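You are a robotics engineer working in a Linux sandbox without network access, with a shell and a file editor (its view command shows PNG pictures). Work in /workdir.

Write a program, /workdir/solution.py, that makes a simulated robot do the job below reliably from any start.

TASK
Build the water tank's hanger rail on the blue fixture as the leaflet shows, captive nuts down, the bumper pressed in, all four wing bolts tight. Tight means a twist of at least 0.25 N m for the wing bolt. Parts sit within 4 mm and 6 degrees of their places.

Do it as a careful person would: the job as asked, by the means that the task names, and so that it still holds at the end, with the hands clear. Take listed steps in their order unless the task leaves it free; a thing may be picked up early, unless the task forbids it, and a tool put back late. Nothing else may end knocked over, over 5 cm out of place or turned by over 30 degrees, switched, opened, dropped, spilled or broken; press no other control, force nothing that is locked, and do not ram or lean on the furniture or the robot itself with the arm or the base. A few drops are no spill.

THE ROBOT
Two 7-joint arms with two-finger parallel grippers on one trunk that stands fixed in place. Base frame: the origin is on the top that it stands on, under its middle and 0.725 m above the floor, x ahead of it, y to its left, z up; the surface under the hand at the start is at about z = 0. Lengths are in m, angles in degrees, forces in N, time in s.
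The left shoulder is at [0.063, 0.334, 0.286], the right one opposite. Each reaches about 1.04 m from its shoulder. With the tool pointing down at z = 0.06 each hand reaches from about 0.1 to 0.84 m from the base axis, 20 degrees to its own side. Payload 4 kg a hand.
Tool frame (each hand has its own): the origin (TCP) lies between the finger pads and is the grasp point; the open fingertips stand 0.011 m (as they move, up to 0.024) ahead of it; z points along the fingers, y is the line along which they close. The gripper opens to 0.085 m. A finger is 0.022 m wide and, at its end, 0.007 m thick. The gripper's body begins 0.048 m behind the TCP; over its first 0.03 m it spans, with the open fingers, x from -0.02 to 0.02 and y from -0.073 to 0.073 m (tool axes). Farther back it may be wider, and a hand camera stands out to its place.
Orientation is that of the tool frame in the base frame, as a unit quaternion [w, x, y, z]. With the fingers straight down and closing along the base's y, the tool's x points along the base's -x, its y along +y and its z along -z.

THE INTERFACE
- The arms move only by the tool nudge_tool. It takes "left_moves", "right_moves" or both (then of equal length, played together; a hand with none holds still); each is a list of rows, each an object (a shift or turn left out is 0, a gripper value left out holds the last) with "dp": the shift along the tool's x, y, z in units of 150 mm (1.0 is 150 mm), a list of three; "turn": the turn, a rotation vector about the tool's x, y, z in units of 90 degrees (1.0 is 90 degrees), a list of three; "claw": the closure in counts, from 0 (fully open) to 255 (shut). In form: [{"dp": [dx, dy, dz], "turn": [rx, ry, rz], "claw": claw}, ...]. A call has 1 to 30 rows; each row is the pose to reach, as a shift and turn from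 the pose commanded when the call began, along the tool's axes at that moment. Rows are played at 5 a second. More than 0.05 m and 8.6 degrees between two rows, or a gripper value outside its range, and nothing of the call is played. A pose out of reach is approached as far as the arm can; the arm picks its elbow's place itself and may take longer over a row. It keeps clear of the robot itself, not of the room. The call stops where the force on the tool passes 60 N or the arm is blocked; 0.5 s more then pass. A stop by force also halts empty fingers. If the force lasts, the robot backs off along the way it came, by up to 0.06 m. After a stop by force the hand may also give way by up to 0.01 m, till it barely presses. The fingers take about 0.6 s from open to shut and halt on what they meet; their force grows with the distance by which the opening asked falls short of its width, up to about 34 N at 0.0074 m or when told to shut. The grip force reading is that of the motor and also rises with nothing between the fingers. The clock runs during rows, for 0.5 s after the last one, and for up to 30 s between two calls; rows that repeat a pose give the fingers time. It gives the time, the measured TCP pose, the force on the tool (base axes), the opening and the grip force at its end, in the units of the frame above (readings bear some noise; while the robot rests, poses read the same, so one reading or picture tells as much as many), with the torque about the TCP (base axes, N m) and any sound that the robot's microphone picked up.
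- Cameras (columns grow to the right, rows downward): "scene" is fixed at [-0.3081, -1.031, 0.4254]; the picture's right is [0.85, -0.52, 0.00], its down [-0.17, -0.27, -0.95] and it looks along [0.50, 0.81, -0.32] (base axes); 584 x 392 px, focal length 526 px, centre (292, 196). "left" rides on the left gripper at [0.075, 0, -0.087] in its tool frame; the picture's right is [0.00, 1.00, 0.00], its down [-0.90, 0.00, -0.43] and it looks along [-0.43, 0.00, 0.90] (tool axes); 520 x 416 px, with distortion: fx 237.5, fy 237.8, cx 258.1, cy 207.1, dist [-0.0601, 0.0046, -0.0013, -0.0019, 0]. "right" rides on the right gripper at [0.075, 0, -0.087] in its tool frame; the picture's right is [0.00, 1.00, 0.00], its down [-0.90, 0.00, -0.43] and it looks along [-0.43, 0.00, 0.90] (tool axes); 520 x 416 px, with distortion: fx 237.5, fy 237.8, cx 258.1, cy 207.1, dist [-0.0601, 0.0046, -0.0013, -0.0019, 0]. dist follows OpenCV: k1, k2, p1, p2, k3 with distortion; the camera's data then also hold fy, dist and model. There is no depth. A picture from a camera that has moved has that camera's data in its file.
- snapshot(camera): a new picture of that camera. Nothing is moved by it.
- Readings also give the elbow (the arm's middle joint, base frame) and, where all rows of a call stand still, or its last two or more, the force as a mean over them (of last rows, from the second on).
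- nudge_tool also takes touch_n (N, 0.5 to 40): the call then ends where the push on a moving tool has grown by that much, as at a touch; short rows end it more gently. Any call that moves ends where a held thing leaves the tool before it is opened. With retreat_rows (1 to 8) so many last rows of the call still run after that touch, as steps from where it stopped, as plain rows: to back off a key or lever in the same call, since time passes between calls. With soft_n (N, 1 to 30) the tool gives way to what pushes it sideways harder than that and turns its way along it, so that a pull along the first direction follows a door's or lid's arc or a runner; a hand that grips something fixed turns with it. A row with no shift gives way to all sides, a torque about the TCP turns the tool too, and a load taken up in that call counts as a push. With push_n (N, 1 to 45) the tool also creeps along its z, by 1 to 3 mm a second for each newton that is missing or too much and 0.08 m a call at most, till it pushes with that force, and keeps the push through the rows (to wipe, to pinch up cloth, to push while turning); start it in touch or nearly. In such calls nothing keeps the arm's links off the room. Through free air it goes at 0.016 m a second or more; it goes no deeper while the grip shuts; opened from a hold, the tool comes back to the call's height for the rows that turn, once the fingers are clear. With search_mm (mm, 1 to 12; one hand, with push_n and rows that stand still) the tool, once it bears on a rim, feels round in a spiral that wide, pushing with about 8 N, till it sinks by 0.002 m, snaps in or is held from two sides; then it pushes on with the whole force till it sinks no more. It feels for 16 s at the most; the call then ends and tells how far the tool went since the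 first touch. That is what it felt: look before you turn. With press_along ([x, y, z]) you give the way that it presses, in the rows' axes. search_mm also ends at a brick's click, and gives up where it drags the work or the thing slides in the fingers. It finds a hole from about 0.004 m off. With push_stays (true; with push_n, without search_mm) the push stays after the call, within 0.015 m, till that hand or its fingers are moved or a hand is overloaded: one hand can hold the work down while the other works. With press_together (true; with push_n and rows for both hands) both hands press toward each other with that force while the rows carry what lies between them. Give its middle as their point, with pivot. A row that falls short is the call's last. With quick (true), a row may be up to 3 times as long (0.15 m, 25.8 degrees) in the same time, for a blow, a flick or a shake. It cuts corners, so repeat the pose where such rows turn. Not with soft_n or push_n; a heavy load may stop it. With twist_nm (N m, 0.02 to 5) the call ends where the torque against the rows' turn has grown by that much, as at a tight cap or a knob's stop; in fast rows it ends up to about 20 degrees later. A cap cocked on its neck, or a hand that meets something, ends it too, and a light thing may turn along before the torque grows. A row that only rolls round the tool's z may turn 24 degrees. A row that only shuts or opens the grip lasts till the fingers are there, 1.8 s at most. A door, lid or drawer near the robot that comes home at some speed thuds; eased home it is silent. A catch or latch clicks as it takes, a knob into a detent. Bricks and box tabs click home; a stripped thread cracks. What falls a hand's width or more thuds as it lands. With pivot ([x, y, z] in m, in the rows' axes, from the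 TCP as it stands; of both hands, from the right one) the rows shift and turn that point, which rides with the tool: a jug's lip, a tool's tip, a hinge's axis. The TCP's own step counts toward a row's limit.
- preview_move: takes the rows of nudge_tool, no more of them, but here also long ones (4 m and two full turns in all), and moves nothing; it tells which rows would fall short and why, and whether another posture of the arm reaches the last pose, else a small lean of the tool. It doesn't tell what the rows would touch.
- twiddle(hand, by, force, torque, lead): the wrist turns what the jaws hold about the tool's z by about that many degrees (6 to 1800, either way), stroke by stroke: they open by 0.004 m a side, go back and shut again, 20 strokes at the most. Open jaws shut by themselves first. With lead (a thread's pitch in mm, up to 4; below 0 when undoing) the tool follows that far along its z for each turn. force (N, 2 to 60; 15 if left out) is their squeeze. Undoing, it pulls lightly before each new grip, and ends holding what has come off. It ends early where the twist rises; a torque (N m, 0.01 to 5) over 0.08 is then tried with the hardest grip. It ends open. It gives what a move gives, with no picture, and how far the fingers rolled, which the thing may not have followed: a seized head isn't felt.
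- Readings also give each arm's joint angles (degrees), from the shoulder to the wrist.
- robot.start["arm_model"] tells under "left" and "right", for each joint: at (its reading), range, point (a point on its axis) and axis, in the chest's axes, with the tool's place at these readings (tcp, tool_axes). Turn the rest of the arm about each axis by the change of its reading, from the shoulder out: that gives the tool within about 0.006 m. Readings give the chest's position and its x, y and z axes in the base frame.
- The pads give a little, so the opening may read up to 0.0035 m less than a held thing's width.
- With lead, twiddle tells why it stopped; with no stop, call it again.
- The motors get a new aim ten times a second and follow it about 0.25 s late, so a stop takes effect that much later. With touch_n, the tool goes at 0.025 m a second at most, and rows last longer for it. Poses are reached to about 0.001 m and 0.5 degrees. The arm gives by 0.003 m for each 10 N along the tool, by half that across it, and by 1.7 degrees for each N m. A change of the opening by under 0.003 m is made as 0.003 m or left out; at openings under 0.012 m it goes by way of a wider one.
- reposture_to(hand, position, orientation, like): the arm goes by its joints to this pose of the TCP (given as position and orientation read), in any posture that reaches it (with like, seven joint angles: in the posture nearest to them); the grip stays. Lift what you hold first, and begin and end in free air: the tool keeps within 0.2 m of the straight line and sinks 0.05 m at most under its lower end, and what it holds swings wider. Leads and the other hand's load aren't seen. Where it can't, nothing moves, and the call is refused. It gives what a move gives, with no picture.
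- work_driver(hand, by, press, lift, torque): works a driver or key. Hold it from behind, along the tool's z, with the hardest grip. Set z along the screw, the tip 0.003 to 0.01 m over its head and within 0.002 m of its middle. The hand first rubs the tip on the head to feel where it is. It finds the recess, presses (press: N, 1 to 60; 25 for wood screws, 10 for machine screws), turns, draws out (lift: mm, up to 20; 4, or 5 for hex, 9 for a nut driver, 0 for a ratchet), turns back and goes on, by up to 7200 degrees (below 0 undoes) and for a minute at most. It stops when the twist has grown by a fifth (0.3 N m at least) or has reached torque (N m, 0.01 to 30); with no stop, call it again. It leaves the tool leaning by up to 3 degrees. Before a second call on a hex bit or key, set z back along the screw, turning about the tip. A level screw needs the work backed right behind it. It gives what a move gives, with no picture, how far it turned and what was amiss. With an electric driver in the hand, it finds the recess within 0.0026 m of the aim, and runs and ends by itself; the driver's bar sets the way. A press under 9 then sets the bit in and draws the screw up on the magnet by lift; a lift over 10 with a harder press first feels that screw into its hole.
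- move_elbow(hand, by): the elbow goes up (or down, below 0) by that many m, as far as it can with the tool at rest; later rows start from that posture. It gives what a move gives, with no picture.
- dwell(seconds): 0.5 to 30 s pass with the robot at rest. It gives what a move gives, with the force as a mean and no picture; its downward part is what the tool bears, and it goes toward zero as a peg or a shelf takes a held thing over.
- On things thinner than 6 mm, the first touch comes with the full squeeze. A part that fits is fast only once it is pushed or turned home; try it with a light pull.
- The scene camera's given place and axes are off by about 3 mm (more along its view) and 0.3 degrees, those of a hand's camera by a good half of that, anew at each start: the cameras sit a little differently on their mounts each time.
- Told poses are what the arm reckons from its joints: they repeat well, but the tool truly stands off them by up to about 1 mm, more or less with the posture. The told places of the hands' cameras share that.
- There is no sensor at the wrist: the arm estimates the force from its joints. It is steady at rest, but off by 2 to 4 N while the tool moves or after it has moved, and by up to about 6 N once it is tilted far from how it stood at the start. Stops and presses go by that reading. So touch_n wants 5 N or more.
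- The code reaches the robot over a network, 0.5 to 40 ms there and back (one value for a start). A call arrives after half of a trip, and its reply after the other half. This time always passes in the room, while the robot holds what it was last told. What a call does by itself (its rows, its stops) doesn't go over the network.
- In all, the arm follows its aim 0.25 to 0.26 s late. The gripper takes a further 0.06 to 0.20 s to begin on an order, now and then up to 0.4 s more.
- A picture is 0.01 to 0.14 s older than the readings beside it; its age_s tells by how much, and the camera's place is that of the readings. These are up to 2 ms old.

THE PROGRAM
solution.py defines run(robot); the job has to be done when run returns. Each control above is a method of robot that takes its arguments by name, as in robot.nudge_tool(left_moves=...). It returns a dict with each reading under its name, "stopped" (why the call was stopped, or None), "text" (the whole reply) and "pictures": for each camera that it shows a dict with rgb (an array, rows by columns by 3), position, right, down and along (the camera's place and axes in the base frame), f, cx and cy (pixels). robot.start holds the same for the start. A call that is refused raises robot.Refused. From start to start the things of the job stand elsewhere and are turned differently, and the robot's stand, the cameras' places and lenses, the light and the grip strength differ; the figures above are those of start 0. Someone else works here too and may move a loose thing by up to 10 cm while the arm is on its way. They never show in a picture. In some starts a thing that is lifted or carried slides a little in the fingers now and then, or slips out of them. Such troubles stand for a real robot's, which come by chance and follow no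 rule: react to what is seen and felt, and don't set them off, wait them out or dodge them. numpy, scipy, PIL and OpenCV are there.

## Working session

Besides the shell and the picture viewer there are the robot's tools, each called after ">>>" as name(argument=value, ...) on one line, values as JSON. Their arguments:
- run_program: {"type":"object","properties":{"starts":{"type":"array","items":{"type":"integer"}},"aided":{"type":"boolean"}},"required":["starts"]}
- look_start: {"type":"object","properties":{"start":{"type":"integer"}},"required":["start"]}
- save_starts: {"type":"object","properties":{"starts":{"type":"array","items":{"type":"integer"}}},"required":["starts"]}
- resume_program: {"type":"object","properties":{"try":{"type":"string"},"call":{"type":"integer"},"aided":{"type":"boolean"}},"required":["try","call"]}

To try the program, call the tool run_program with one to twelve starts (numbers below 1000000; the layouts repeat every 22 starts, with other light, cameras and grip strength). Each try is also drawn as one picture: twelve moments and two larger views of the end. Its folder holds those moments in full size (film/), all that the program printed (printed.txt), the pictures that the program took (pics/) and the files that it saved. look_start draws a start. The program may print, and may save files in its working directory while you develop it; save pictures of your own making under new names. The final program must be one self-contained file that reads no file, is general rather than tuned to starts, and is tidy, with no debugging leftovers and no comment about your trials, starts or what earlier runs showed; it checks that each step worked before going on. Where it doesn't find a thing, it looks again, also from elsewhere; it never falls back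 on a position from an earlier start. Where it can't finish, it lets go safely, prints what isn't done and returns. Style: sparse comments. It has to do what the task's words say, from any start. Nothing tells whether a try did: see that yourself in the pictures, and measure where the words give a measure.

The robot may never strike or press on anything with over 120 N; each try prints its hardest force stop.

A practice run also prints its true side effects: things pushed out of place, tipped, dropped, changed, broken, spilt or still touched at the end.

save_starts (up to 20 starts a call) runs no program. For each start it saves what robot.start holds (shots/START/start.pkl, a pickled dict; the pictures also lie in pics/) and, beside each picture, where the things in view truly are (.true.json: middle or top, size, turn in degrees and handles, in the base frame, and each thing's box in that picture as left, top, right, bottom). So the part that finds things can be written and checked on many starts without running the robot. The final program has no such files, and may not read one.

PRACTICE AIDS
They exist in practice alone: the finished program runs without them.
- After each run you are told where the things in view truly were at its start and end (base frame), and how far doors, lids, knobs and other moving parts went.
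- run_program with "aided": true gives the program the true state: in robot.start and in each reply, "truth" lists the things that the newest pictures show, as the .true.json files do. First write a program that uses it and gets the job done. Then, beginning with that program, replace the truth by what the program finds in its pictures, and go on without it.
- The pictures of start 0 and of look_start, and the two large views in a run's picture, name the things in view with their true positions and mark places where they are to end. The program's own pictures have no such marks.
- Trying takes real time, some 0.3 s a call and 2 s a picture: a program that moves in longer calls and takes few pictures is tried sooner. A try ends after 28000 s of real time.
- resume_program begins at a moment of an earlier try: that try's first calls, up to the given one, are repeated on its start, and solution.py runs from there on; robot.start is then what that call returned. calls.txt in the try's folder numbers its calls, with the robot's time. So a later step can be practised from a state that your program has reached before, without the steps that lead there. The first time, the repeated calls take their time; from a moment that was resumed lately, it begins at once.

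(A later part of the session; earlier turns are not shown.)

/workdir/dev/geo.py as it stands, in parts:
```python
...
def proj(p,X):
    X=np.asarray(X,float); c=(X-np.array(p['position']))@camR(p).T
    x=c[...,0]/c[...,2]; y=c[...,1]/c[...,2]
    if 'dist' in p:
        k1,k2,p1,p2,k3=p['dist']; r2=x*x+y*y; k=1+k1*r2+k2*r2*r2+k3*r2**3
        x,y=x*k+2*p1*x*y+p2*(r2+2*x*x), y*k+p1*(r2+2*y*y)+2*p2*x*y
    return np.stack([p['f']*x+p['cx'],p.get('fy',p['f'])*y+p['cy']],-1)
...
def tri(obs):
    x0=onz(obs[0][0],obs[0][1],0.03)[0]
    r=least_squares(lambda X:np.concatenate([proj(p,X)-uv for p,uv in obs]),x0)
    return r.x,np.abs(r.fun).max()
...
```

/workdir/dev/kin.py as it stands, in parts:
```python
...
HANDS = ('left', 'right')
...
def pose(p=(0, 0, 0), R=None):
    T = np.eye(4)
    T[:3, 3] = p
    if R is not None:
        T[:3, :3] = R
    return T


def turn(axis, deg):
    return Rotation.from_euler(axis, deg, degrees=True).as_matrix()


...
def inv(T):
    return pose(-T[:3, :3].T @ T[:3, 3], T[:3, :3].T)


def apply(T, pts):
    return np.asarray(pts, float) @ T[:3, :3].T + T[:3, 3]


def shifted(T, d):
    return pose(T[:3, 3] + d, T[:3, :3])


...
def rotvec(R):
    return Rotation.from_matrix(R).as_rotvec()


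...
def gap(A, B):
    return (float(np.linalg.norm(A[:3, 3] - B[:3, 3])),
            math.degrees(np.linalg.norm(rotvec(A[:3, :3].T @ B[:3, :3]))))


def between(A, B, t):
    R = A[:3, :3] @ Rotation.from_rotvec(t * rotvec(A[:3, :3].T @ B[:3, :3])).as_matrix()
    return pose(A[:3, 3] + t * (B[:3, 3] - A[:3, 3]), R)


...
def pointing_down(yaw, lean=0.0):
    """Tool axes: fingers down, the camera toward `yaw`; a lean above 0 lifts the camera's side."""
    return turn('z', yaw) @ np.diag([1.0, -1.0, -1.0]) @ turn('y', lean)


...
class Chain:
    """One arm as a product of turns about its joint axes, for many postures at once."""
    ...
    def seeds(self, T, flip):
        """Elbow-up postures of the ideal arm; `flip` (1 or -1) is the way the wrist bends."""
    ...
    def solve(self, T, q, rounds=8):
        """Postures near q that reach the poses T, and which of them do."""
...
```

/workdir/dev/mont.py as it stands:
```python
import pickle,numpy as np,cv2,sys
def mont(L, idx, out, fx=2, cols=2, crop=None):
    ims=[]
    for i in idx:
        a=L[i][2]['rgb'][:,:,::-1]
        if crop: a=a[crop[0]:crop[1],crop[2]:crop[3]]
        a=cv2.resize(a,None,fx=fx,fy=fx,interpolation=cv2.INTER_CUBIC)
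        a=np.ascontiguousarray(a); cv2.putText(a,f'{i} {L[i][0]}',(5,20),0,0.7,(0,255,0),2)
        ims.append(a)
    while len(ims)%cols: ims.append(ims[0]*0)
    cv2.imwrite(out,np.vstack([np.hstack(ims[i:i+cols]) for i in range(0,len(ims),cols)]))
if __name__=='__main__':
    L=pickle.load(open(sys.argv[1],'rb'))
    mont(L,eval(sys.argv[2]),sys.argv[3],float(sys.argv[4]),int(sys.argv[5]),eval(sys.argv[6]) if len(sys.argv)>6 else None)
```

```bash
cd /workdir; cat > dev/xbase.py <<'E'

import pickle
np.set_printoptions(precision=4, suppress=True, linewidth=170)
CAM = np.array([0.075, 0, -0.087])
class Bot:
    def __init__(s, robot):
        s.r = robot; s.last = robot.start; s.log = []
        s.chain = {h: Chain(robot.start['arm_model'][h], pose(robot.start['chest position'])) for h in HANDS} if 'arm_model' in robot.start else None
    def T(s, h):
        w, x, y, z = s.last[h + '_orientation']
        return pose(s.last[h + '_position'], Rotation.from_quat([x, y, z, w]).as_matrix())
    def q(s, h): return np.array(s.last[h + '_joint angles'])
    def rows(s, h, T, step=0.04, ang=8.0, claw=None, hold=1):
        A = s.T(h); d, a = gap(A, T)
        n = max(1, math.ceil(max(d / step, a / ang)))
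        out = []
        for k in list(range(1, n + 1)) + [n] * hold:
            D = inv(A) @ between(A, T, k / n)
            out.append({'dp': (D[:3, 3] / 0.15).tolist(), 'turn': (np.degrees(rotvec(D[:3, :3])) / 90).tolist()})
            if claw is not None: out[-1]['claw'] = claw
        return out
    def line(s, h, T, step=0.04, ang=8.0, claw=None, hold=1, **kw):
        s.last = s.r.nudge_tool(**{h + '_moves': s.rows(h, T, step, ang, claw, hold)}, **kw)
        return s.last
    def claw(s, h, c):
        s.last = s.r.nudge_tool(**{h + '_moves': [{'claw': c}]}); return s.last
    def go(s, h, T, flip=1):
        c = s.chain[h]; q, ok = c.solve(T[None], c.seeds(T[None], flip))
        x, y, z, w = Rotation.from_matrix(T[:3, :3]).as_quat()
        t0 = s.last['clock']; q0 = s.q(h)
        try:
            s.last = s.r.reposture_to(hand=h, position=T[:3, 3].tolist(), orientation=[w, x, y, z], like=q[0].tolist())
        except s.r.Refused as e:
            print('REFUSED', h, T[:3, 3], q[0].round(1), e); return
        print('go', h, 'dt', round(s.last['clock'] - t0, 1), 'dq', np.abs(q[0] - q0).max().round(), 'qerr', (s.q(h) - q[0]).round(1), 'gap', np.round(gap(T, s.T(h)), 4), s.last['stopped'])
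        return s.last
    def snap(s, cam, tag=''):
        r = s.r.snapshot(camera=cam)
        s.log.append((tag, cam, r['pictures'][cam], r.get('truth'), {h: (s.T(h), s.q(h), s.last[h + '_grip_width']) for h in HANDS}))
        return r
    def save(s):
        pickle.dump(s.log, open('log.pkl', 'wb'))
def brief(r):
    return '\n'.join(l for l in r['text'].split('\n') if not l.startswith(('left_', 'right_', 'chest', 'clock')))
E
cat dev/kin.py dev/xbase.py > solution.py; cat >> solution.py <<'E'

def run(robot):
    b = Bot(robot)
    r = b.go('right', pose((0.30, -0.10, 0.33), pointing_down(90, 0))); print(brief(r))
    b.go('right', pose((0.30, -0.02, 0.33), turn('z', 90) @ pointing_down(0, 95)))
    b.go('left', pose((0.36, 0.42, 0.30), pointing_down(0, 0)))
    for yaw in (0, -90):
        b.go('left', pose((0.30, 0.13, 0.26), pointing_down(yaw, 0)))
        for c in (0, 130, 255):
            r = b.claw('left', c); b.snap('right', f'y{yaw} c{c}')
    for c in range(0, 256, 15):
        t = b.last['clock']; r = b.claw('left', c); print(c, r['left_grip_width'], r['left_grasp_force'], round(r['clock'] - t, 2))
        if c % 45 == 0: b.snap('left', f'c{c}')
    b.claw('left', 0)
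    b.go('left', pose((0.36, 0.42, 0.30), pointing_down(0, 0)))
    b.go('right', pose((0.30, -0.10, 0.33), pointing_down(90, 0)))
    b.go('right', pose((0.33, -0.25, 0.2), pointing_down(100, 25)))
    for r_, lean, yaw in ((0.2, 25, 150), (0.14, 35, 150), (0.10, 35, 165), (0.10, 45, 165), (0.08, 45, 165), (0.07, 45, 165), (0.2, 0, 150)):
        T = pose((0.06 + r_, -0.33, 0.06), pointing_down(yaw, lean))
        rows = b.rows('right', T, 0.02, hold=0)
        r = robot.preview_move(right_moves=rows); print(r_, lean, yaw, len(rows), r['text'], [k for k in r if k not in ('text',)])
    T0 = b.T('right')
    for d in ((0, 0, -0.05), (0, 0, 0.05), (0.01, 0, 0), (-0.01, 0, 0), (0.001, 0, 0), (0.0005, 0, 0), (0, 0.0005, 0), (0, 0, 0)):
        T0 = b.T('right'); t = b.last['clock']
        r = b.line('right', shifted(T0, d)); print(d, b.T('right')[:3, 3] - T0[:3, 3], np.degrees(rotvec(b.T('right')[:3, :3] @ T0[:3, :3].T)), r['right_ft_force'], round(r['clock'] - t, 2), brief(r))
    r = b.line('right', pose((0.26, -0.33, 0.12), pointing_down(100, 0))); print(r['text'])
    b.save()
E
```

```text
(no output)
```

>>> run_program(starts=[1])

```text
start 1: the program ran to its end; ended at 89 s after 61 calls; force stops 0; side effects: none; picture: runs/006_start1/film.png
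truly, at the start (base frame, m): welded anchor plate middle [0.157, 0.634, 0.021], turned -116.0 degrees; welded anchor plate middle [0.118, 0.553, 0.021], turned -116.0 degrees; welded anchor plate middle [0.229, 0.598, 0.021], turned -116.0 degrees; channel rail middle [0.355, 0.246, 0.009], turned -88.0 degrees; rubber pad middle [0.321, 0.529, 0.004], turned -102.0 degrees; strap bracket middle [0.328, -0.036, 0.017], turned -97.0 degrees; rubber pad middle [0.42, 0.565, 0.004], turned -85.0 degrees; strap bracket middle [0.427, -0.111, 0.017], turned -108.0 degrees; flanged bush middle [0.178, -0.042, 0.03], turned -108.0 degrees; flanged bush middle [0.161, -0.094, 0.03], turned -108.0 degrees; flanged bush middle [0.144, -0.145, 0.03], turned -108.0 degrees; flanged bush middle [0.127, -0.196, 0.03], turned -108.0 degrees; wing bolt middle [0.236, -0.062, 0.036], turned -108.0 degrees; wing bolt middle [0.22, -0.113, 0.036], turned -108.0 degrees; wing bolt middle [0.203, -0.164, 0.036], turned -108.0 degrees; wing bolt middle [0.186, -0.216, 0.036], turned -108.0 degrees
truly, at the end (base frame, m): welded anchor plate middle [0.157, 0.634, 0.021], turned -116.0 degrees; welded anchor plate middle [0.118, 0.553, 0.021], turned -116.0 degrees; welded anchor plate middle [0.229, 0.598, 0.021], turned -116.0 degrees; channel rail middle [0.355, 0.246, 0.009], turned -88.0 degrees; rubber pad middle [0.321, 0.529, 0.004], turned -102.0 degrees; strap bracket middle [0.328, -0.036, 0.017], turned -97.0 degrees; rubber pad middle [0.42, 0.565, 0.004], turned -85.0 degrees; strap bracket middle [0.427, -0.111, 0.017], turned -108.0 degrees; flanged bush middle [0.178, -0.042, 0.03], turned -108.0 degrees; flanged bush middle [0.161, -0.094, 0.03], turned -108.0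 degrees; flanged bush middle [0.144, -0.145, 0.03], turned -108.0 degrees; flanged bush middle [0.127, -0.196, 0.03], turned -108.0 degrees; wing bolt middle [0.236, -0.062, 0.036], turned -108.0 degrees; wing bolt middle [0.22, -0.113, 0.036], turned -108.0 degrees; wing bolt middle [0.203, -0.164, 0.036], turned -108.0 degrees; wing bolt middle [0.186, -0.216, 0.036], turned -108.0 degrees
fall short: row 13 (row 13: the arm would meet the robot's body; short by 0.009 m and 2.0 degrees; no clear posture reaches the last pose from here; it does with the tool turned by [-10.0, 3.0, 11.0] degrees about the base axes) ['stopped', 'right hand would fall short', 'pictures']
0.2 0 150 9 right hand would fall short: row 8, 9 (row 8: joint 4 at its end (1 is at the shoulder); short by 0.005 m and 2.0 degrees; no clear posture reaches the last pose from here; it does with the tool turned by [-13.0, 8.0, 0.0] degrees about the base axes) ['stopped', 'right hand would fall short', 'pictures']
(0, 0, -0.05) [-0.0004 -0.0001 -0.0501] [0. 0. 0.] [0.1, 0.7, -0.3] 1.3 right joints allow a turn about the tool's z of: [360.0, -170.0]
(0, 0, 0.05) [-0.0002 -0.0003  0.0505] [ 0.0804 -0.2137 -0.1397] [-0.3, 1.7, -2.0] 1.1 right joints allow a turn about the tool's z of: [310.0, -50.0]
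(0.01, 0, 0) [ 0.01    0.0005 -0.0005] [ 0.019  -0.0159  0.0857] [-0.6, 0.0, -0.4] 0.9 right joints allow a turn about the tool's z of: [310.0, -50.0]
(-0.01, 0, 0) [-0.0099 -0.0005 -0.0002] [-0.019   0.0159 -0.0857] [1.0, 1.3, -0.5] 1.0 right joints allow a turn about the tool's z of: [310.0, -50.0]
(0.001, 0, 0) [ 0.0014  0.0006 -0.0002] [ 0.019  -0.0159  0.0857] [0.1, 1.2, -0.1] 0.9 right joints allow a turn about the tool's z of: [310.0, -50.0]
(0.0005, 0, 0) [ 0.     -0.0001  0.0001] [0. 0. 0.] [0.2, 1.2, -0.1] 0.9 right joints allow a turn about the tool's z of: [310.0, -50.0]
(0, 0.0005, 0) [0. 0. 0.] [0. 0. 0.] [0.2, 1.1, -0.1] 0.9 right joints allow a turn about the tool's z of: [310.0, -50.0]
(0, 0, 0) [0. 0. 0.] [0. 0. 0.] [0.2, 1.2, -0.1] 0.9 right joints allow a turn about the tool's z of: [310.0, -50.0]
clock: 89.2
left_position: [0.3599, 0.4198, 0.3002]
left_orientation: [0.001, 1.0, -0.001, 0.0]
left_ft_force: [-0.1, -0.9, -1.5]
left_torque: [0.12, 0.17, -0.08]
left_grip_width: 0.0851
left_grasp_force: 0.1
left_joint angles: [-7.7, 1.7, 9.6, 106.2, -0.4, 72.2, 17.5]
left_elbow: [0.0731, 0.3367, 0.7061]
right_position: [0.2603, -0.3298, 0.1203]
right_orientation: [0.001, 0.643, 0.766, 0.002]
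right_ft_force: [1.4, 1.4, 0.1]
right_torque: [-0.14, 0.0, 0.09]
right_grip_width: 0.0851
right_grasp_force: 0.1
right_joint angles: [-0.6, 6.2, -0.1, 144.5, -0.2, 29.1, 100.5]
right_elbow: [0.105, -0.336, 0.704]
right joints allow a turn about the tool's z of: [280.0, -80.0]
chest position: [0.0002, -0.0001, 0.2858]
chest axes: [[1.0, 0.0, 0.0], [0.0, 1.0, 0.0], [0.0, 0.0, 1.0]]
```

```bash
cd /workdir; head -36 runs/006_start1/printed.txt | cut -c1-330;  python3 dev/mont.py runs/006_start1/log.pkl "[0,1,2,3,4,5]" /tmp/a.png 1.2 3 "(0,300,0,520)"
```

```text
go right dt 5.2 dq 88.0 qerr [ 1.4 -0.1  1.4  0.1  0.1 -0.1 -0.1] gap [0.0004 0.1811] None

go right dt 11.8 dq 223.0 qerr [-26.9   7.9 -37.6  -1.3  -2.8 -25.7   0.8] gap [0.0009 0.2836] None
go left dt 8.7 dq 160.0 qerr [ 8.4 -0.   8.8  0.  -0.4  0.2  0.2] gap [0.0008 0.3801] None
go left dt 3.6 dq 57.0 qerr [-6.5  0.4 -6.8 -0.2  0.5  0.1 -0.5] gap [0.0006 0.1621] None
go left dt 5.3 dq 90.0 qerr [-4.5  0.2 -4.6 -0.1  0.2 -0.  -0.3] gap [0.0001 0.1403] None
0 0.0851 0.1 1.3
15 0.0805 0.1 1.0
30 0.0752 0.1 0.7
45 0.0704 0.0 0.9
60 0.0651 0.1 1.0
75 0.0605 0.0 0.9
90 0.0552 0.0 0.9
105 0.0504 0.1 1.0
120 0.0453 0.1 0.9
135 0.0405 0.1 0.9
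150 0.0352 0.1 0.9
165 0.0299 0.1 1.0
180 0.0253 0.1 0.9
195 0.02 0.1 0.9
210 0.0152 0.0 1.0
225 0.0099 0.0 0.9
240 0.0044 0.1 0.9
255 0.0 31.4 0.9
go left dt 3.1 dq 52.0 qerr [ 9.1 -0.2  9.5  0.1 -0.4  0.2  0.5] gap [0.0005 0.1146] None
go right dt 11.9 dq 222.0 qerr [-3.7  0.2 -3.8 -0.3  0.3  0.3 -0.1] gap [0.0005 0.1985] None
go right dt 4.7 dq 81.0 qerr [ 1.8  0.2  2.  -0.2 -0.1  0.5  0.3] gap [0.0004 0.284 ] None
0.2 25 150 9 every row is in reach ['stopped', 'every row is in reach', 'pictures']
0.14 35 150 11 every row is in reach ['stopped', 'every row is in reach', 'pictures']
0.1 35 165 12 every row is in reach ['stopped', 'every row is in reach', 'pictures']
0.1 45 165 12 every row is in reach ['stopped', 'every row is in reach', 'pictures']
0.08 45 165 13 every row is in reach ['stopped', 'every row is in reach', 'pictures']
0.07 45 165 13 right hand would fall short: row 13 (row 13: the arm would meet the robot's body; short by 0.009 m and 2.0 degrees; no clear posture reaches the last pose from here; it does with the tool turned by [-10.0, 3.0, 11.0] degrees about the base axes) ['stopped', 'right hand would fall short', 'pictures']
0.2 0 150 9 right hand would fall short: row 8, 9 (row 8: joint 4 at its end (1 is at the shoulder); short by 0.005 m and 2.0 degrees; no clear posture reaches the last pose from here; it does with the tool turned by [-13.0, 8.0, 0.0] degrees about the base axes) ['stopped', 'right hand would fall short', 'pictures']
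(0, 0, -0.05) [-0.0004 -0.0001 -0.0501] [0. 0. 0.] [0.1, 0.7, -0.3] 1.3 right joints allow a turn about the tool's z of: [360.0, -170.0]
(0, 0, 0.05) [-0.0002 -0.0003  0.0505] [ 0.0804 -0.2137 -0.1397] [-0.3, 1.7, -2.0] 1.1 right joints allow a turn about the tool's z of: [310.0, -50.0]
```

View /tmp/a.png

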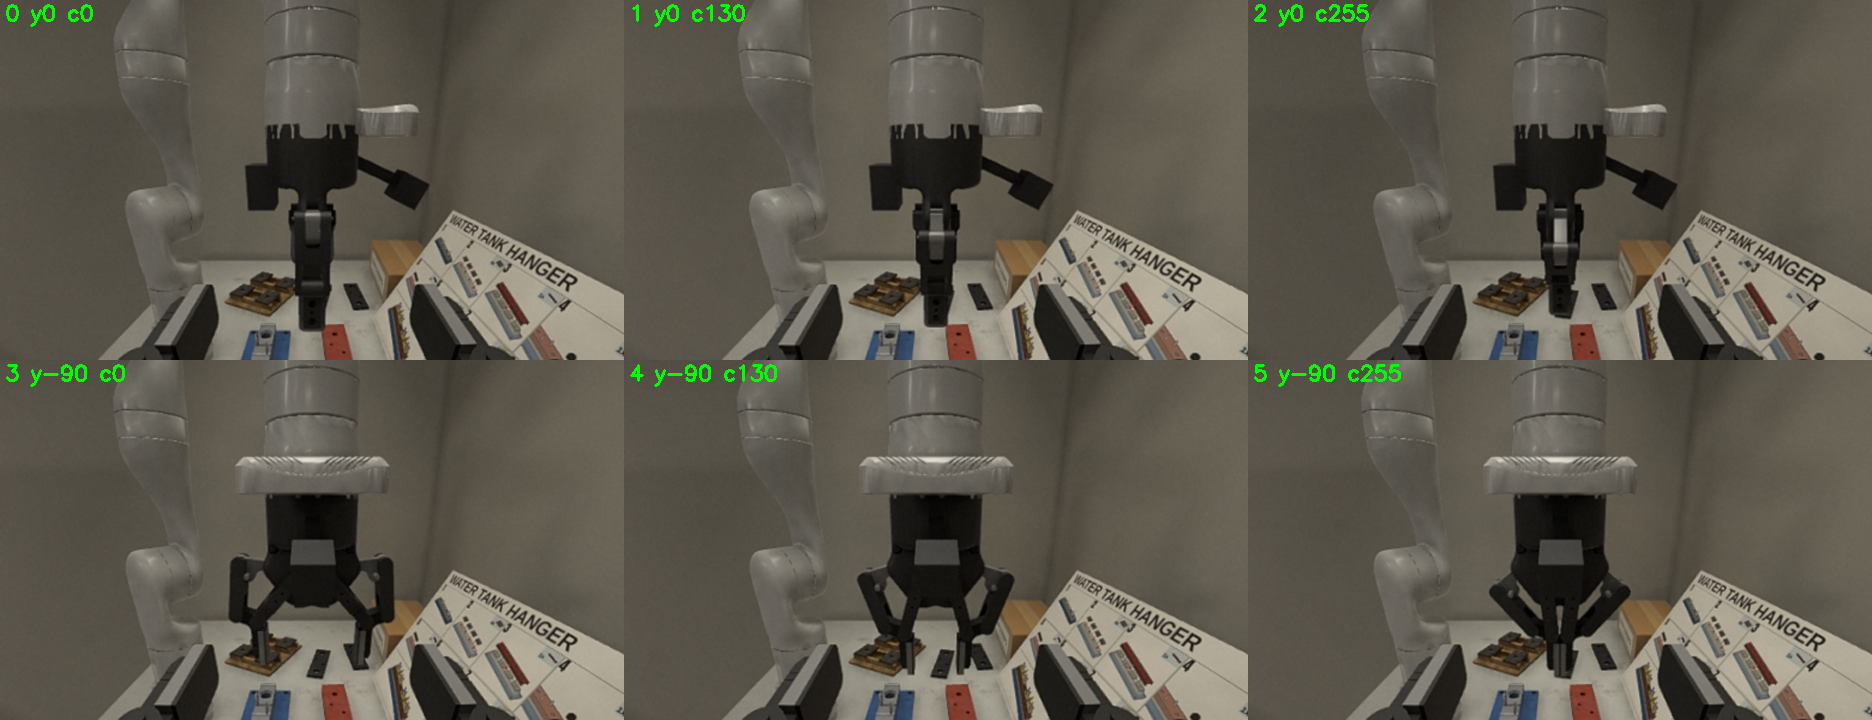

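```bash
cd /workdir; cat > /tmp/m.py <<'E'
import sys; sys.path.insert(0,'dev')
from geo import *
from kin import *
L=pickle.load(open('runs/006_start1/log.pkl','rb'))
ims=[]
for i,ax in ((1,0),(3,1),(4,1)):
    p=L[i][2]; T=L[i][4]['left'][0]
    res=0.0004; u=np.arange(-0.11,0.11,res); v=np.arange(-0.2,0.04,res)
    X=np.zeros((len(v),len(u),3)); X[...,ax]=u[None]; X[...,2]=v[:,None]
    uv=proj(p,apply(T,X)).astype(np.float32)
    im=cv2.remap(p['rgb'][:,:,::-1],uv[...,0],uv[...,1],cv2.INTER_CUBIC)
    im=(255*(im/255.)**0.6).astype(np.uint8)
    for a in range(-10,11,2):
        x=int((a*0.01+0.11)/res); cv2.putText(im,str(a*10),(x-10,12),0,0.35,(0,255,0),1)
        for c in range(-20,4,2):
            y=int((c*0.01+0.2)/res); cv2.circle(im,(x,y),1,(0,255,0),-1)
            if a==-10: cv2.putText(im,str(c*10),(0,y),0,0.35,(0,255,255),1)
    ims.append(im)
cv2.imwrite('/tmp/a.png',np.hstack(ims))
print(L[3][2]['position'],L[3][4]['left'][0][:3,3])
E
python3 /tmp/m.py
```

```text
[ 0.3014 -0.1138  0.3969] [0.3    0.1299 0.2598]
```

View /tmp/a.png

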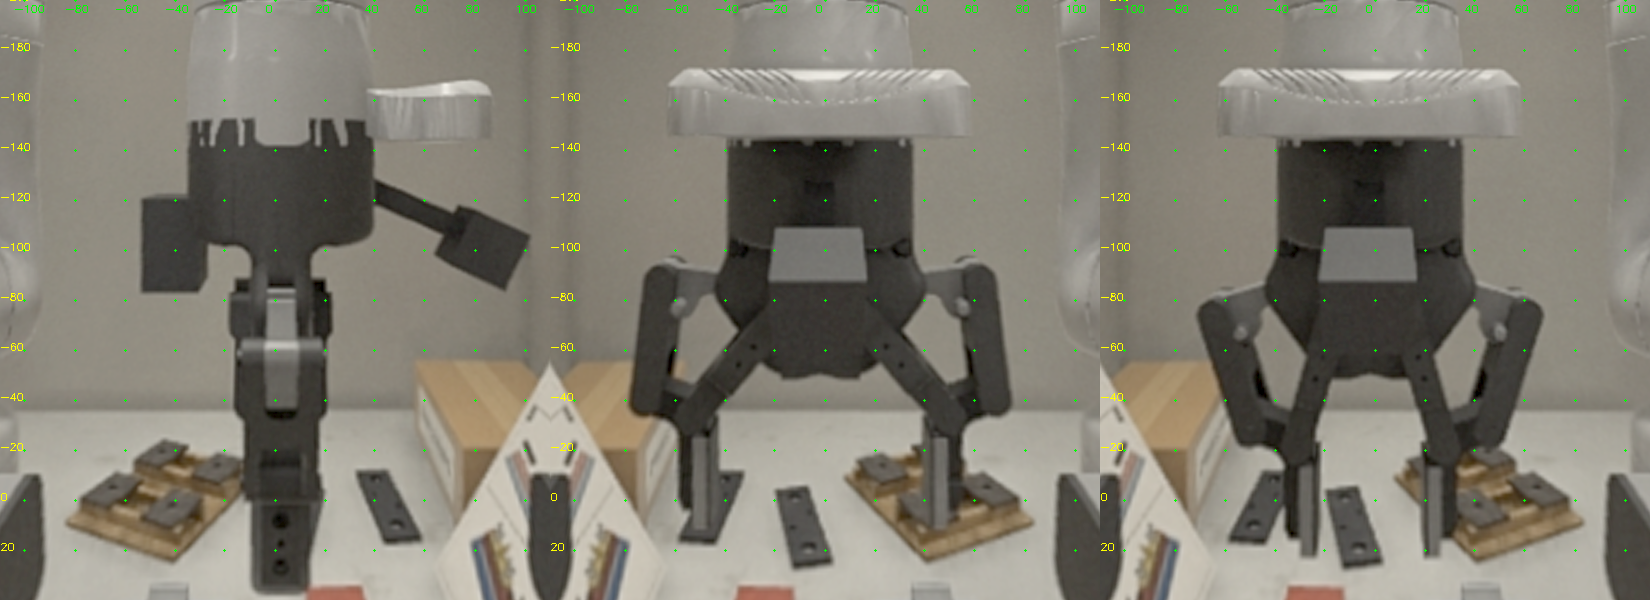

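```bash
cd /workdir; grep -h -o '{"name": "rubber bumper[^}]*}' shots/*/pics/*.true.json | head -3; cat > /tmp/m.py <<'E'
import sys; sys.path.insert(0,'dev')
from geo import *
L=pickle.load(open('runs/005_start1/log.pkl','rb')); P=[l[2] for l in L]
def px(i,x,y):
    return (P[i],np.array([((x%936)+0.5)/1.8-0.5,((y%612)+0.5)/1.8-0.5]))
print('bumper block corner',tri([px(15,1037,237),px(16,512,905)]),tri([px(15,1158,315),px(16,635,990)]),tri([px(15,1078,428),px(16,556,1117)]),tri([px(15,961,352),px(16,426,1033)]))
print('bumper',tri([px(15,1032,329),px(16,540,1016)]))
E
python3 /tmp/m.py
cat dev/kin.py dev/xbase.py > solution.py; cat >> solution.py <<'E'

def claw_of(w): return int(round(255 * (1 - w / 0.0852)))
def run(robot):
    b = Bot(robot)
    def view(h, c, yaw, lean, tag):
        R = pointing_down(yaw, lean)
        if b.go(h, pose(np.array(c) - R @ CAM, R)):
            b.last = robot.dwell(seconds=0.5); b.snap(h, tag)
    b.go('left', pose((0.25, 0.68, 0.30), pointing_down(100, 0)))
    view('right', (0.30, 0.10, 0.36), -90, 25, 'fix')
    view('right', (0.21, 0.13, 0.22), -90, 25, 'fix')
    view('right', (0.21, 0.22, 0.22), -90, 10, 'fix')
    view('right', (0.21, -0.02, 0.15), -90, -30, 'fix')
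    view('right', (0.31, 0.02, 0.13), -50, -35, 'fix')
    view('right', (0.32, 0.12, 0.20), 0, -5, 'fix')
    view('right', (0.32, 0.26, 0.20), 0, 0, 'fix')
    view('right', (0.22, 0.26, 0.22), 0, 25, 'fix')
    view('right', (0.22, 0.22, 0.30), 0, 25, 'fix')
    view('right', (0.22, 0.22, 0.30), 140, 25, 'fix')
    view('right', (0.35, 0.02, 0.13), -90, -30, 'rail')
    view('right', (0.30, -0.10, 0.36), 0, 25, 'away')
    Rv = pointing_down(90, 115.5)
    show = pose(np.array((0.30, -0.08, 0.36)) - Rv @ CAM, Rv)
    park = pose((0.35, -0.55, 0.3), pointing_down(0))
    b.go('right', park)
    for tag, xy, ztip, yaw, w in (('bush', (0.178, -0.042), 0.0315, 72, 0.04), ('bolt', (0.236, -0.062), 0.050, 72, 0.03), ('plate', (0.229, 0.598), 0.022, 64, 0.056), ('bumper', (0.339, -0.185), 0.0215, 90, 0.045)):
        G = pose((*xy, ztip + 0.0244), pointing_down(yaw))
        b.go('left', shifted(G, (0, 0, 0.2))); b.claw('left', claw_of(w))
        b.line('left', shifted(G, (0, 0, 0.05))); b.snap('left', tag + ' pre')
        r = b.line('left', G, touch_n=10); print(tag, r['stopped'], r['left_position']); b.snap('left', tag + ' at')
        r = b.claw('left', 255); print(r['left_grip_width'], r['left_grasp_force'], r['left_ft_force'])
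        r = b.line('left', shifted(G, (0, 0, 0.05)), step=0.01); print(r['left_grip_width'], r['left_ft_force'], brief(r)); b.snap('left', tag + ' held')
        b.line('left', shifted(G, (0, 0, 0.2)))
        b.go('left', pose((0.30, 0.02, 0.41), pointing_down(90)))
        b.go('right', shifted(show, (0, -0.1, 0))); b.line('right', show)
        b.snap('right', tag + ' side')
        b.line('left', pose((0.30, 0.02, 0.43), pointing_down(90))); b.snap('right', tag + ' side')
        b.line('left', pose((0.30, 0.03, 0.43), pointing_down(20))); b.snap('right', tag + ' side')
        b.line('right', shifted(show, (0, -0.1, 0))); b.go('right', park)
        b.go('left', shifted(G, (0, 0, 0.2))); b.line('left', shifted(G, (0, 0, 0.05)))
        r = b.line('left', G, touch_n=8); print('back', r['stopped'], r['left_position'])
        b.claw('left', claw_of(w)); b.line('left', shifted(G, (0, 0, 0.2)))
    b.save()
E
```

```text
{"name": "rubber bumper", "centre": [0.349, -0.187, 0.021], "size": [0.024, 0.024, 0.02], "yaw": -80.0, "tilt": 0, "foot_top_z": [0.011, 0.031]}
{"name": "rubber bumper", "centre": [0.349, -0.187, 0.021], "size": [0.024, 0.024, 0.02], "yaw": -80.0, "tilt": 0, "foot_top_z": [0.011, 0.031], "box": [107, 122, 126, 140]}
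{"name": "rubber bumper", "centre": [0.349, -0.187, 0.021], "size": [0.024, 0.024, 0.02], "yaw": -80.0, "tilt": 0, "foot_top_z": [0.011, 0.031]}
bumper block corner (array([ 0.30707269, -0.18852085,  0.01401871]), np.float64(0.2649000960221599)) (array([ 0.33146462, -0.15061084,  0.01260443]), np.float64(0.12687172829566862)) (array([ 0.3679947 , -0.17543685,  0.01412925]), np.float64(0.09466977056365522)) (array([ 0.34337947, -0.21287336,  0.01364474]), np.float64(0.5766338804475595))
bumper (array([ 0.33759852, -0.18306251,  0.02344025]), np.float64(0.7533001170473312))
```

```bash
cd /workdir; sed -i "s/(0.339, -0.185), 0.0215/(0.3376, -0.1825), 0.020/" solution.py
```

```text
(no output)
```

>>> run_program(starts=[1])

```text
start 1: the program ran to its end; ended at 260 s after 136 calls; force stops 0; side effects: none; picture: runs/007_start1/film.png
truly, at the start (base frame, m): welded anchor plate middle [0.157, 0.634, 0.021], turned -116.0 degrees; welded anchor plate middle [0.118, 0.553, 0.021], turned -116.0 degrees; welded anchor plate middle [0.229, 0.598, 0.021], turned -116.0 degrees; channel rail middle [0.355, 0.246, 0.009], turned -88.0 degrees; rubber pad middle [0.321, 0.529, 0.004], turned -102.0 degrees; strap bracket middle [0.328, -0.036, 0.017], turned -97.0 degrees; rubber pad middle [0.42, 0.565, 0.004], turned -85.0 degrees; strap bracket middle [0.427, -0.111, 0.017], turned -108.0 degrees; flanged bush middle [0.178, -0.042, 0.03], turned -108.0 degrees; flanged bush middle [0.161, -0.094, 0.03], turned -108.0 degrees; flanged bush middle [0.144, -0.145, 0.03], turned -108.0 degrees; flanged bush middle [0.127, -0.196, 0.03], turned -108.0 degrees; wing bolt middle [0.236, -0.062, 0.036], turned -108.0 degrees; wing bolt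 middle [0.22, -0.113, 0.036], turned -108.0 degrees; wing bolt middle [0.203, -0.164, 0.036], turned -108.0 degrees; wing bolt middle [0.186, -0.216, 0.036], turned -108.0 degrees
truly, at the end (base frame, m): welded anchor plate middle [0.157, 0.634, 0.021], turned -116.0 degrees; welded anchor plate middle [0.118, 0.553, 0.021], turned -116.0 degrees; channel rail middle [0.355, 0.246, 0.009], turned -88.0 degrees; rubber pad middle [0.321, 0.529, 0.004], turned -102.0 degrees; strap bracket middle [0.328, -0.036, 0.017], turned -97.0 degrees; strap bracket middle [0.427, -0.111, 0.017], turned -108.0 degrees; flanged bush middle [0.178, -0.042, 0.03], turned -108.0 degrees; flanged bush middle [0.161, -0.093, 0.03], turned -108.0 degrees; flanged bush middle [0.144, -0.145, 0.03], turned -108.0 degrees; flanged bush middle [0.127, -0.196, 0.03], turned -108.0 degrees; wing bolt middle [0.237, -0.061, 0.036], turned -109.0 degrees; wing bolt middle [0.22, -0.113, 0.036], turned -108.0 degrees; wing bolt middle [0.203, -0.164, 0.036], turned -108.0 degrees; wing bolt middle [0.186, -0.215, 0.036], turned -108.0 degrees; rubber bumper middle [0.338, -0.184, 0.021], turned -119.0 degrees; parts board middle [0.339, -0.184, 0.008], turned -123.0 degrees
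t the tool's z of: [360.0, -80.0]
go left dt 2.2 dq 28.0 qerr [ 1.5 -0.2  2.  -0.  -0.4 -0.1  0.6] gap [0.0012 0.2686] None
REFUSED right [ 0.3    -0.0692  0.3298] [  -4.6   62.2    0.1  142.6  -74.6  111.2 -153.3] it found no way there; nothing moved
go right dt 5.1 dq 88.0 qerr [-0.6  0.3 -0.7 -0.3  0.1  0.4 -0.2] gap [0.0004 0.3241] None
go left dt 4.3 dq 72.0 qerr [-0.8  0.1 -1.  -0.2  0.3  0.2 -0.5] gap [0.0004 0.2143] None
back None [0.1782, -0.0416, 0.0557]
go left dt 1.1 dq 9.0 qerr [-0.2  0.1  0.1 -0.3 -0.3  0.2  0.5] gap [0.0006 0.3525] None
bolt None [0.2356, -0.0623, 0.0741]
0.0152 38.6 [1.6, 0.0, -0.2]
0.0152 [0.0, 0.8, -1.4] left joints allow a turn about the tool's z of: [360.0, -80.0]
go left dt 1.9 dq 23.0 qerr [ 0.6 -0.   1.1 -0.1 -0.4  0.1  0.7] gap [0.0009 0.3032] None
REFUSED right [ 0.3    -0.0692  0.3298] [  -4.6   62.2    0.1  142.6  -74.6  111.2 -153.3] it found no way there; nothing moved
go right dt 5.1 dq 87.0 qerr [-2.3  0.3 -2.6 -0.3  0.3  0.2 -0.5] gap [0.0006 0.3241] None
go left dt 4.0 dq 66.0 qerr [-0.9  0.  -1.2  0.   0.3 -0.1 -0.1] gap [0.0005 0.1352] None
back None [0.236, -0.0619, 0.0746]
go left dt 7.3 dq 131.0 qerr [ 2.2  0.1  2.7 -0.1 -0.6  0.2  0.6] gap [0.0004 0.2565] None
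plate None [0.2291, 0.5981, 0.0471]
0.04 38.4 [0.0, -1.1, -0.7]
0.04 [0.1, -0.6, -2.8] left joints allow a turn about the tool's z of: [260.0, -240.0]
go left dt 7.6 dq 137.0 qerr [-0.5  0.2 -0.6 -0.2  0.   0.2 -0.1] gap [0.0002 0.3032] None
REFUSED right [ 0.3    -0.0692  0.3298] [  -4.6   62.2    0.1  142.6  -74.6  111.2 -153.3] it found no way there; nothing moved
go right dt 5.1 dq 87.0 qerr [-1.3  0.1 -1.6 -0.1  0.3  0.1 -0.3] gap [0.0005 0.1146] None
go left dt 5.3 dq 102.0 qerr [ 1.7  0.1  1.9 -0.1 -0.3  0.3  0.4] gap [0.0003 0.1624] None
back None [0.2295, 0.5988, 0.0473]
go left dt 8.0 dq 145.0 qerr [ 0.8 -0.   1.5 -0.1 -0.7  0.1  0.3] gap [0.0005 0.3032] None
bumper None [0.3378, -0.1826, 0.0441]
0.0228 38.7 [0.2, 1.0, 0.7]
0.0228 [0.9, 0.4, -1.2] left joints allow a turn about the tool's z of: [360.0, -60.0]
go left dt 2.0 dq 29.0 qerr [ 1.4 -0.1  1.8  0.1 -0.3 -0.1  0.3] gap [0.0006 0.1985] None
REFUSED right [ 0.3    -0.0692  0.3298] [  -4.6   62.2    0.1  142.6  -74.6  111.2 -153.3] it found no way there; nothing moved
go right dt 5.1 dq 88.0 qerr [ 0.4  0.1  0.8 -0.2 -0.4  0.3  0.5] gap [0.0005 0.2562] None
go left dt 4.7 dq 80.0 qerr [ 0.8 -0.   1.8 -0.1 -1.2  0.1  0.8] gap [0.0005 0.    ] None
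back None [0.3376, -0.182, 0.0454]
```

```bash
cd /workdir; d=$(ls -d runs/*_start1 | tail -1); grep -v "^go\|joints allow" $d/printed.txt | cut -c1-250; grep ^go $d/printed.txt | grep -v None;  python3 -c "
import pickle
print([(i,l[0]) for i,l in enumerate(pickle.load(open('$d/log.pkl','rb')))])"
```

```text
REFUSED right [0.1888 0.26   0.1095] [  90.1   50.1    0.    71.7   28.7   61.5 -104.7] it found no way there; nothing moved
bush None [0.1773, -0.0419, 0.0553]
0.0239 38.6 [0.8, -0.6, -0.9]
REFUSED right [ 0.3    -0.0692  0.3298] [  -4.6   62.2    0.1  142.6  -74.6  111.2 -153.3] it found no way there; nothing moved
back None [0.1782, -0.0416, 0.0557]
bolt None [0.2356, -0.0623, 0.0741]
0.0152 38.6 [1.6, 0.0, -0.2]
REFUSED right [ 0.3    -0.0692  0.3298] [  -4.6   62.2    0.1  142.6  -74.6  111.2 -153.3] it found no way there; nothing moved
back None [0.236, -0.0619, 0.0746]
plate None [0.2291, 0.5981, 0.0471]
0.04 38.4 [0.0, -1.1, -0.7]
REFUSED right [ 0.3    -0.0692  0.3298] [  -4.6   62.2    0.1  142.6  -74.6  111.2 -153.3] it found no way there; nothing moved
back None [0.2295, 0.5988, 0.0473]
bumper None [0.3378, -0.1826, 0.0441]
0.0228 38.7 [0.2, 1.0, 0.7]
REFUSED right [ 0.3    -0.0692  0.3298] [  -4.6   62.2    0.1  142.6  -74.6  111.2 -153.3] it found no way there; nothing moved
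back None [0.3376, -0.182, 0.0454]
[(0, 'fix'), (1, 'fix'), (2, 'fix'), (3, 'fix'), (4, 'fix'), (5, 'fix'), (6, 'fix'), (7, 'fix'), (8, 'fix'), (9, 'rail'), (10, 'away'), (11, 'bush pre'), (12, 'bush at'), (13, 'bush held'), (14, 'bush side'), (15, 'bush side'), (16, 'bush side'), (17, 'bolt pre'), (18, 'bolt at'), (19, 'bolt held'), (20, 'bolt side'), (21, 'bolt side'), (22, 'bolt side'), (23, 'plate pre'), (24, 'plate at'), (25, 'plate held'), (26, 'plate side'), (27, 'plate side'), (28, 'plate side'), (29, 'bumper pre'), (30, 'bumper at'), (31, 'bumper held'), (32, 'bumper side'), (33, 'bumper side'), (34, 'bumper side')]
```

```bash
cd /workdir; python3 dev/mont.py runs/007_start1/log.pkl "[14,15,16,20,21,22,26,27,28,32,33,34]" /tmp/a.png 1.0 3 "(0,260,0,520)";  python3 dev/mont.py runs/007_start1/log.pkl "[3,4,5,9]" /tmp/b.png 1.8 2 "(0,300,0,520)"
```

```text
(no output)
```

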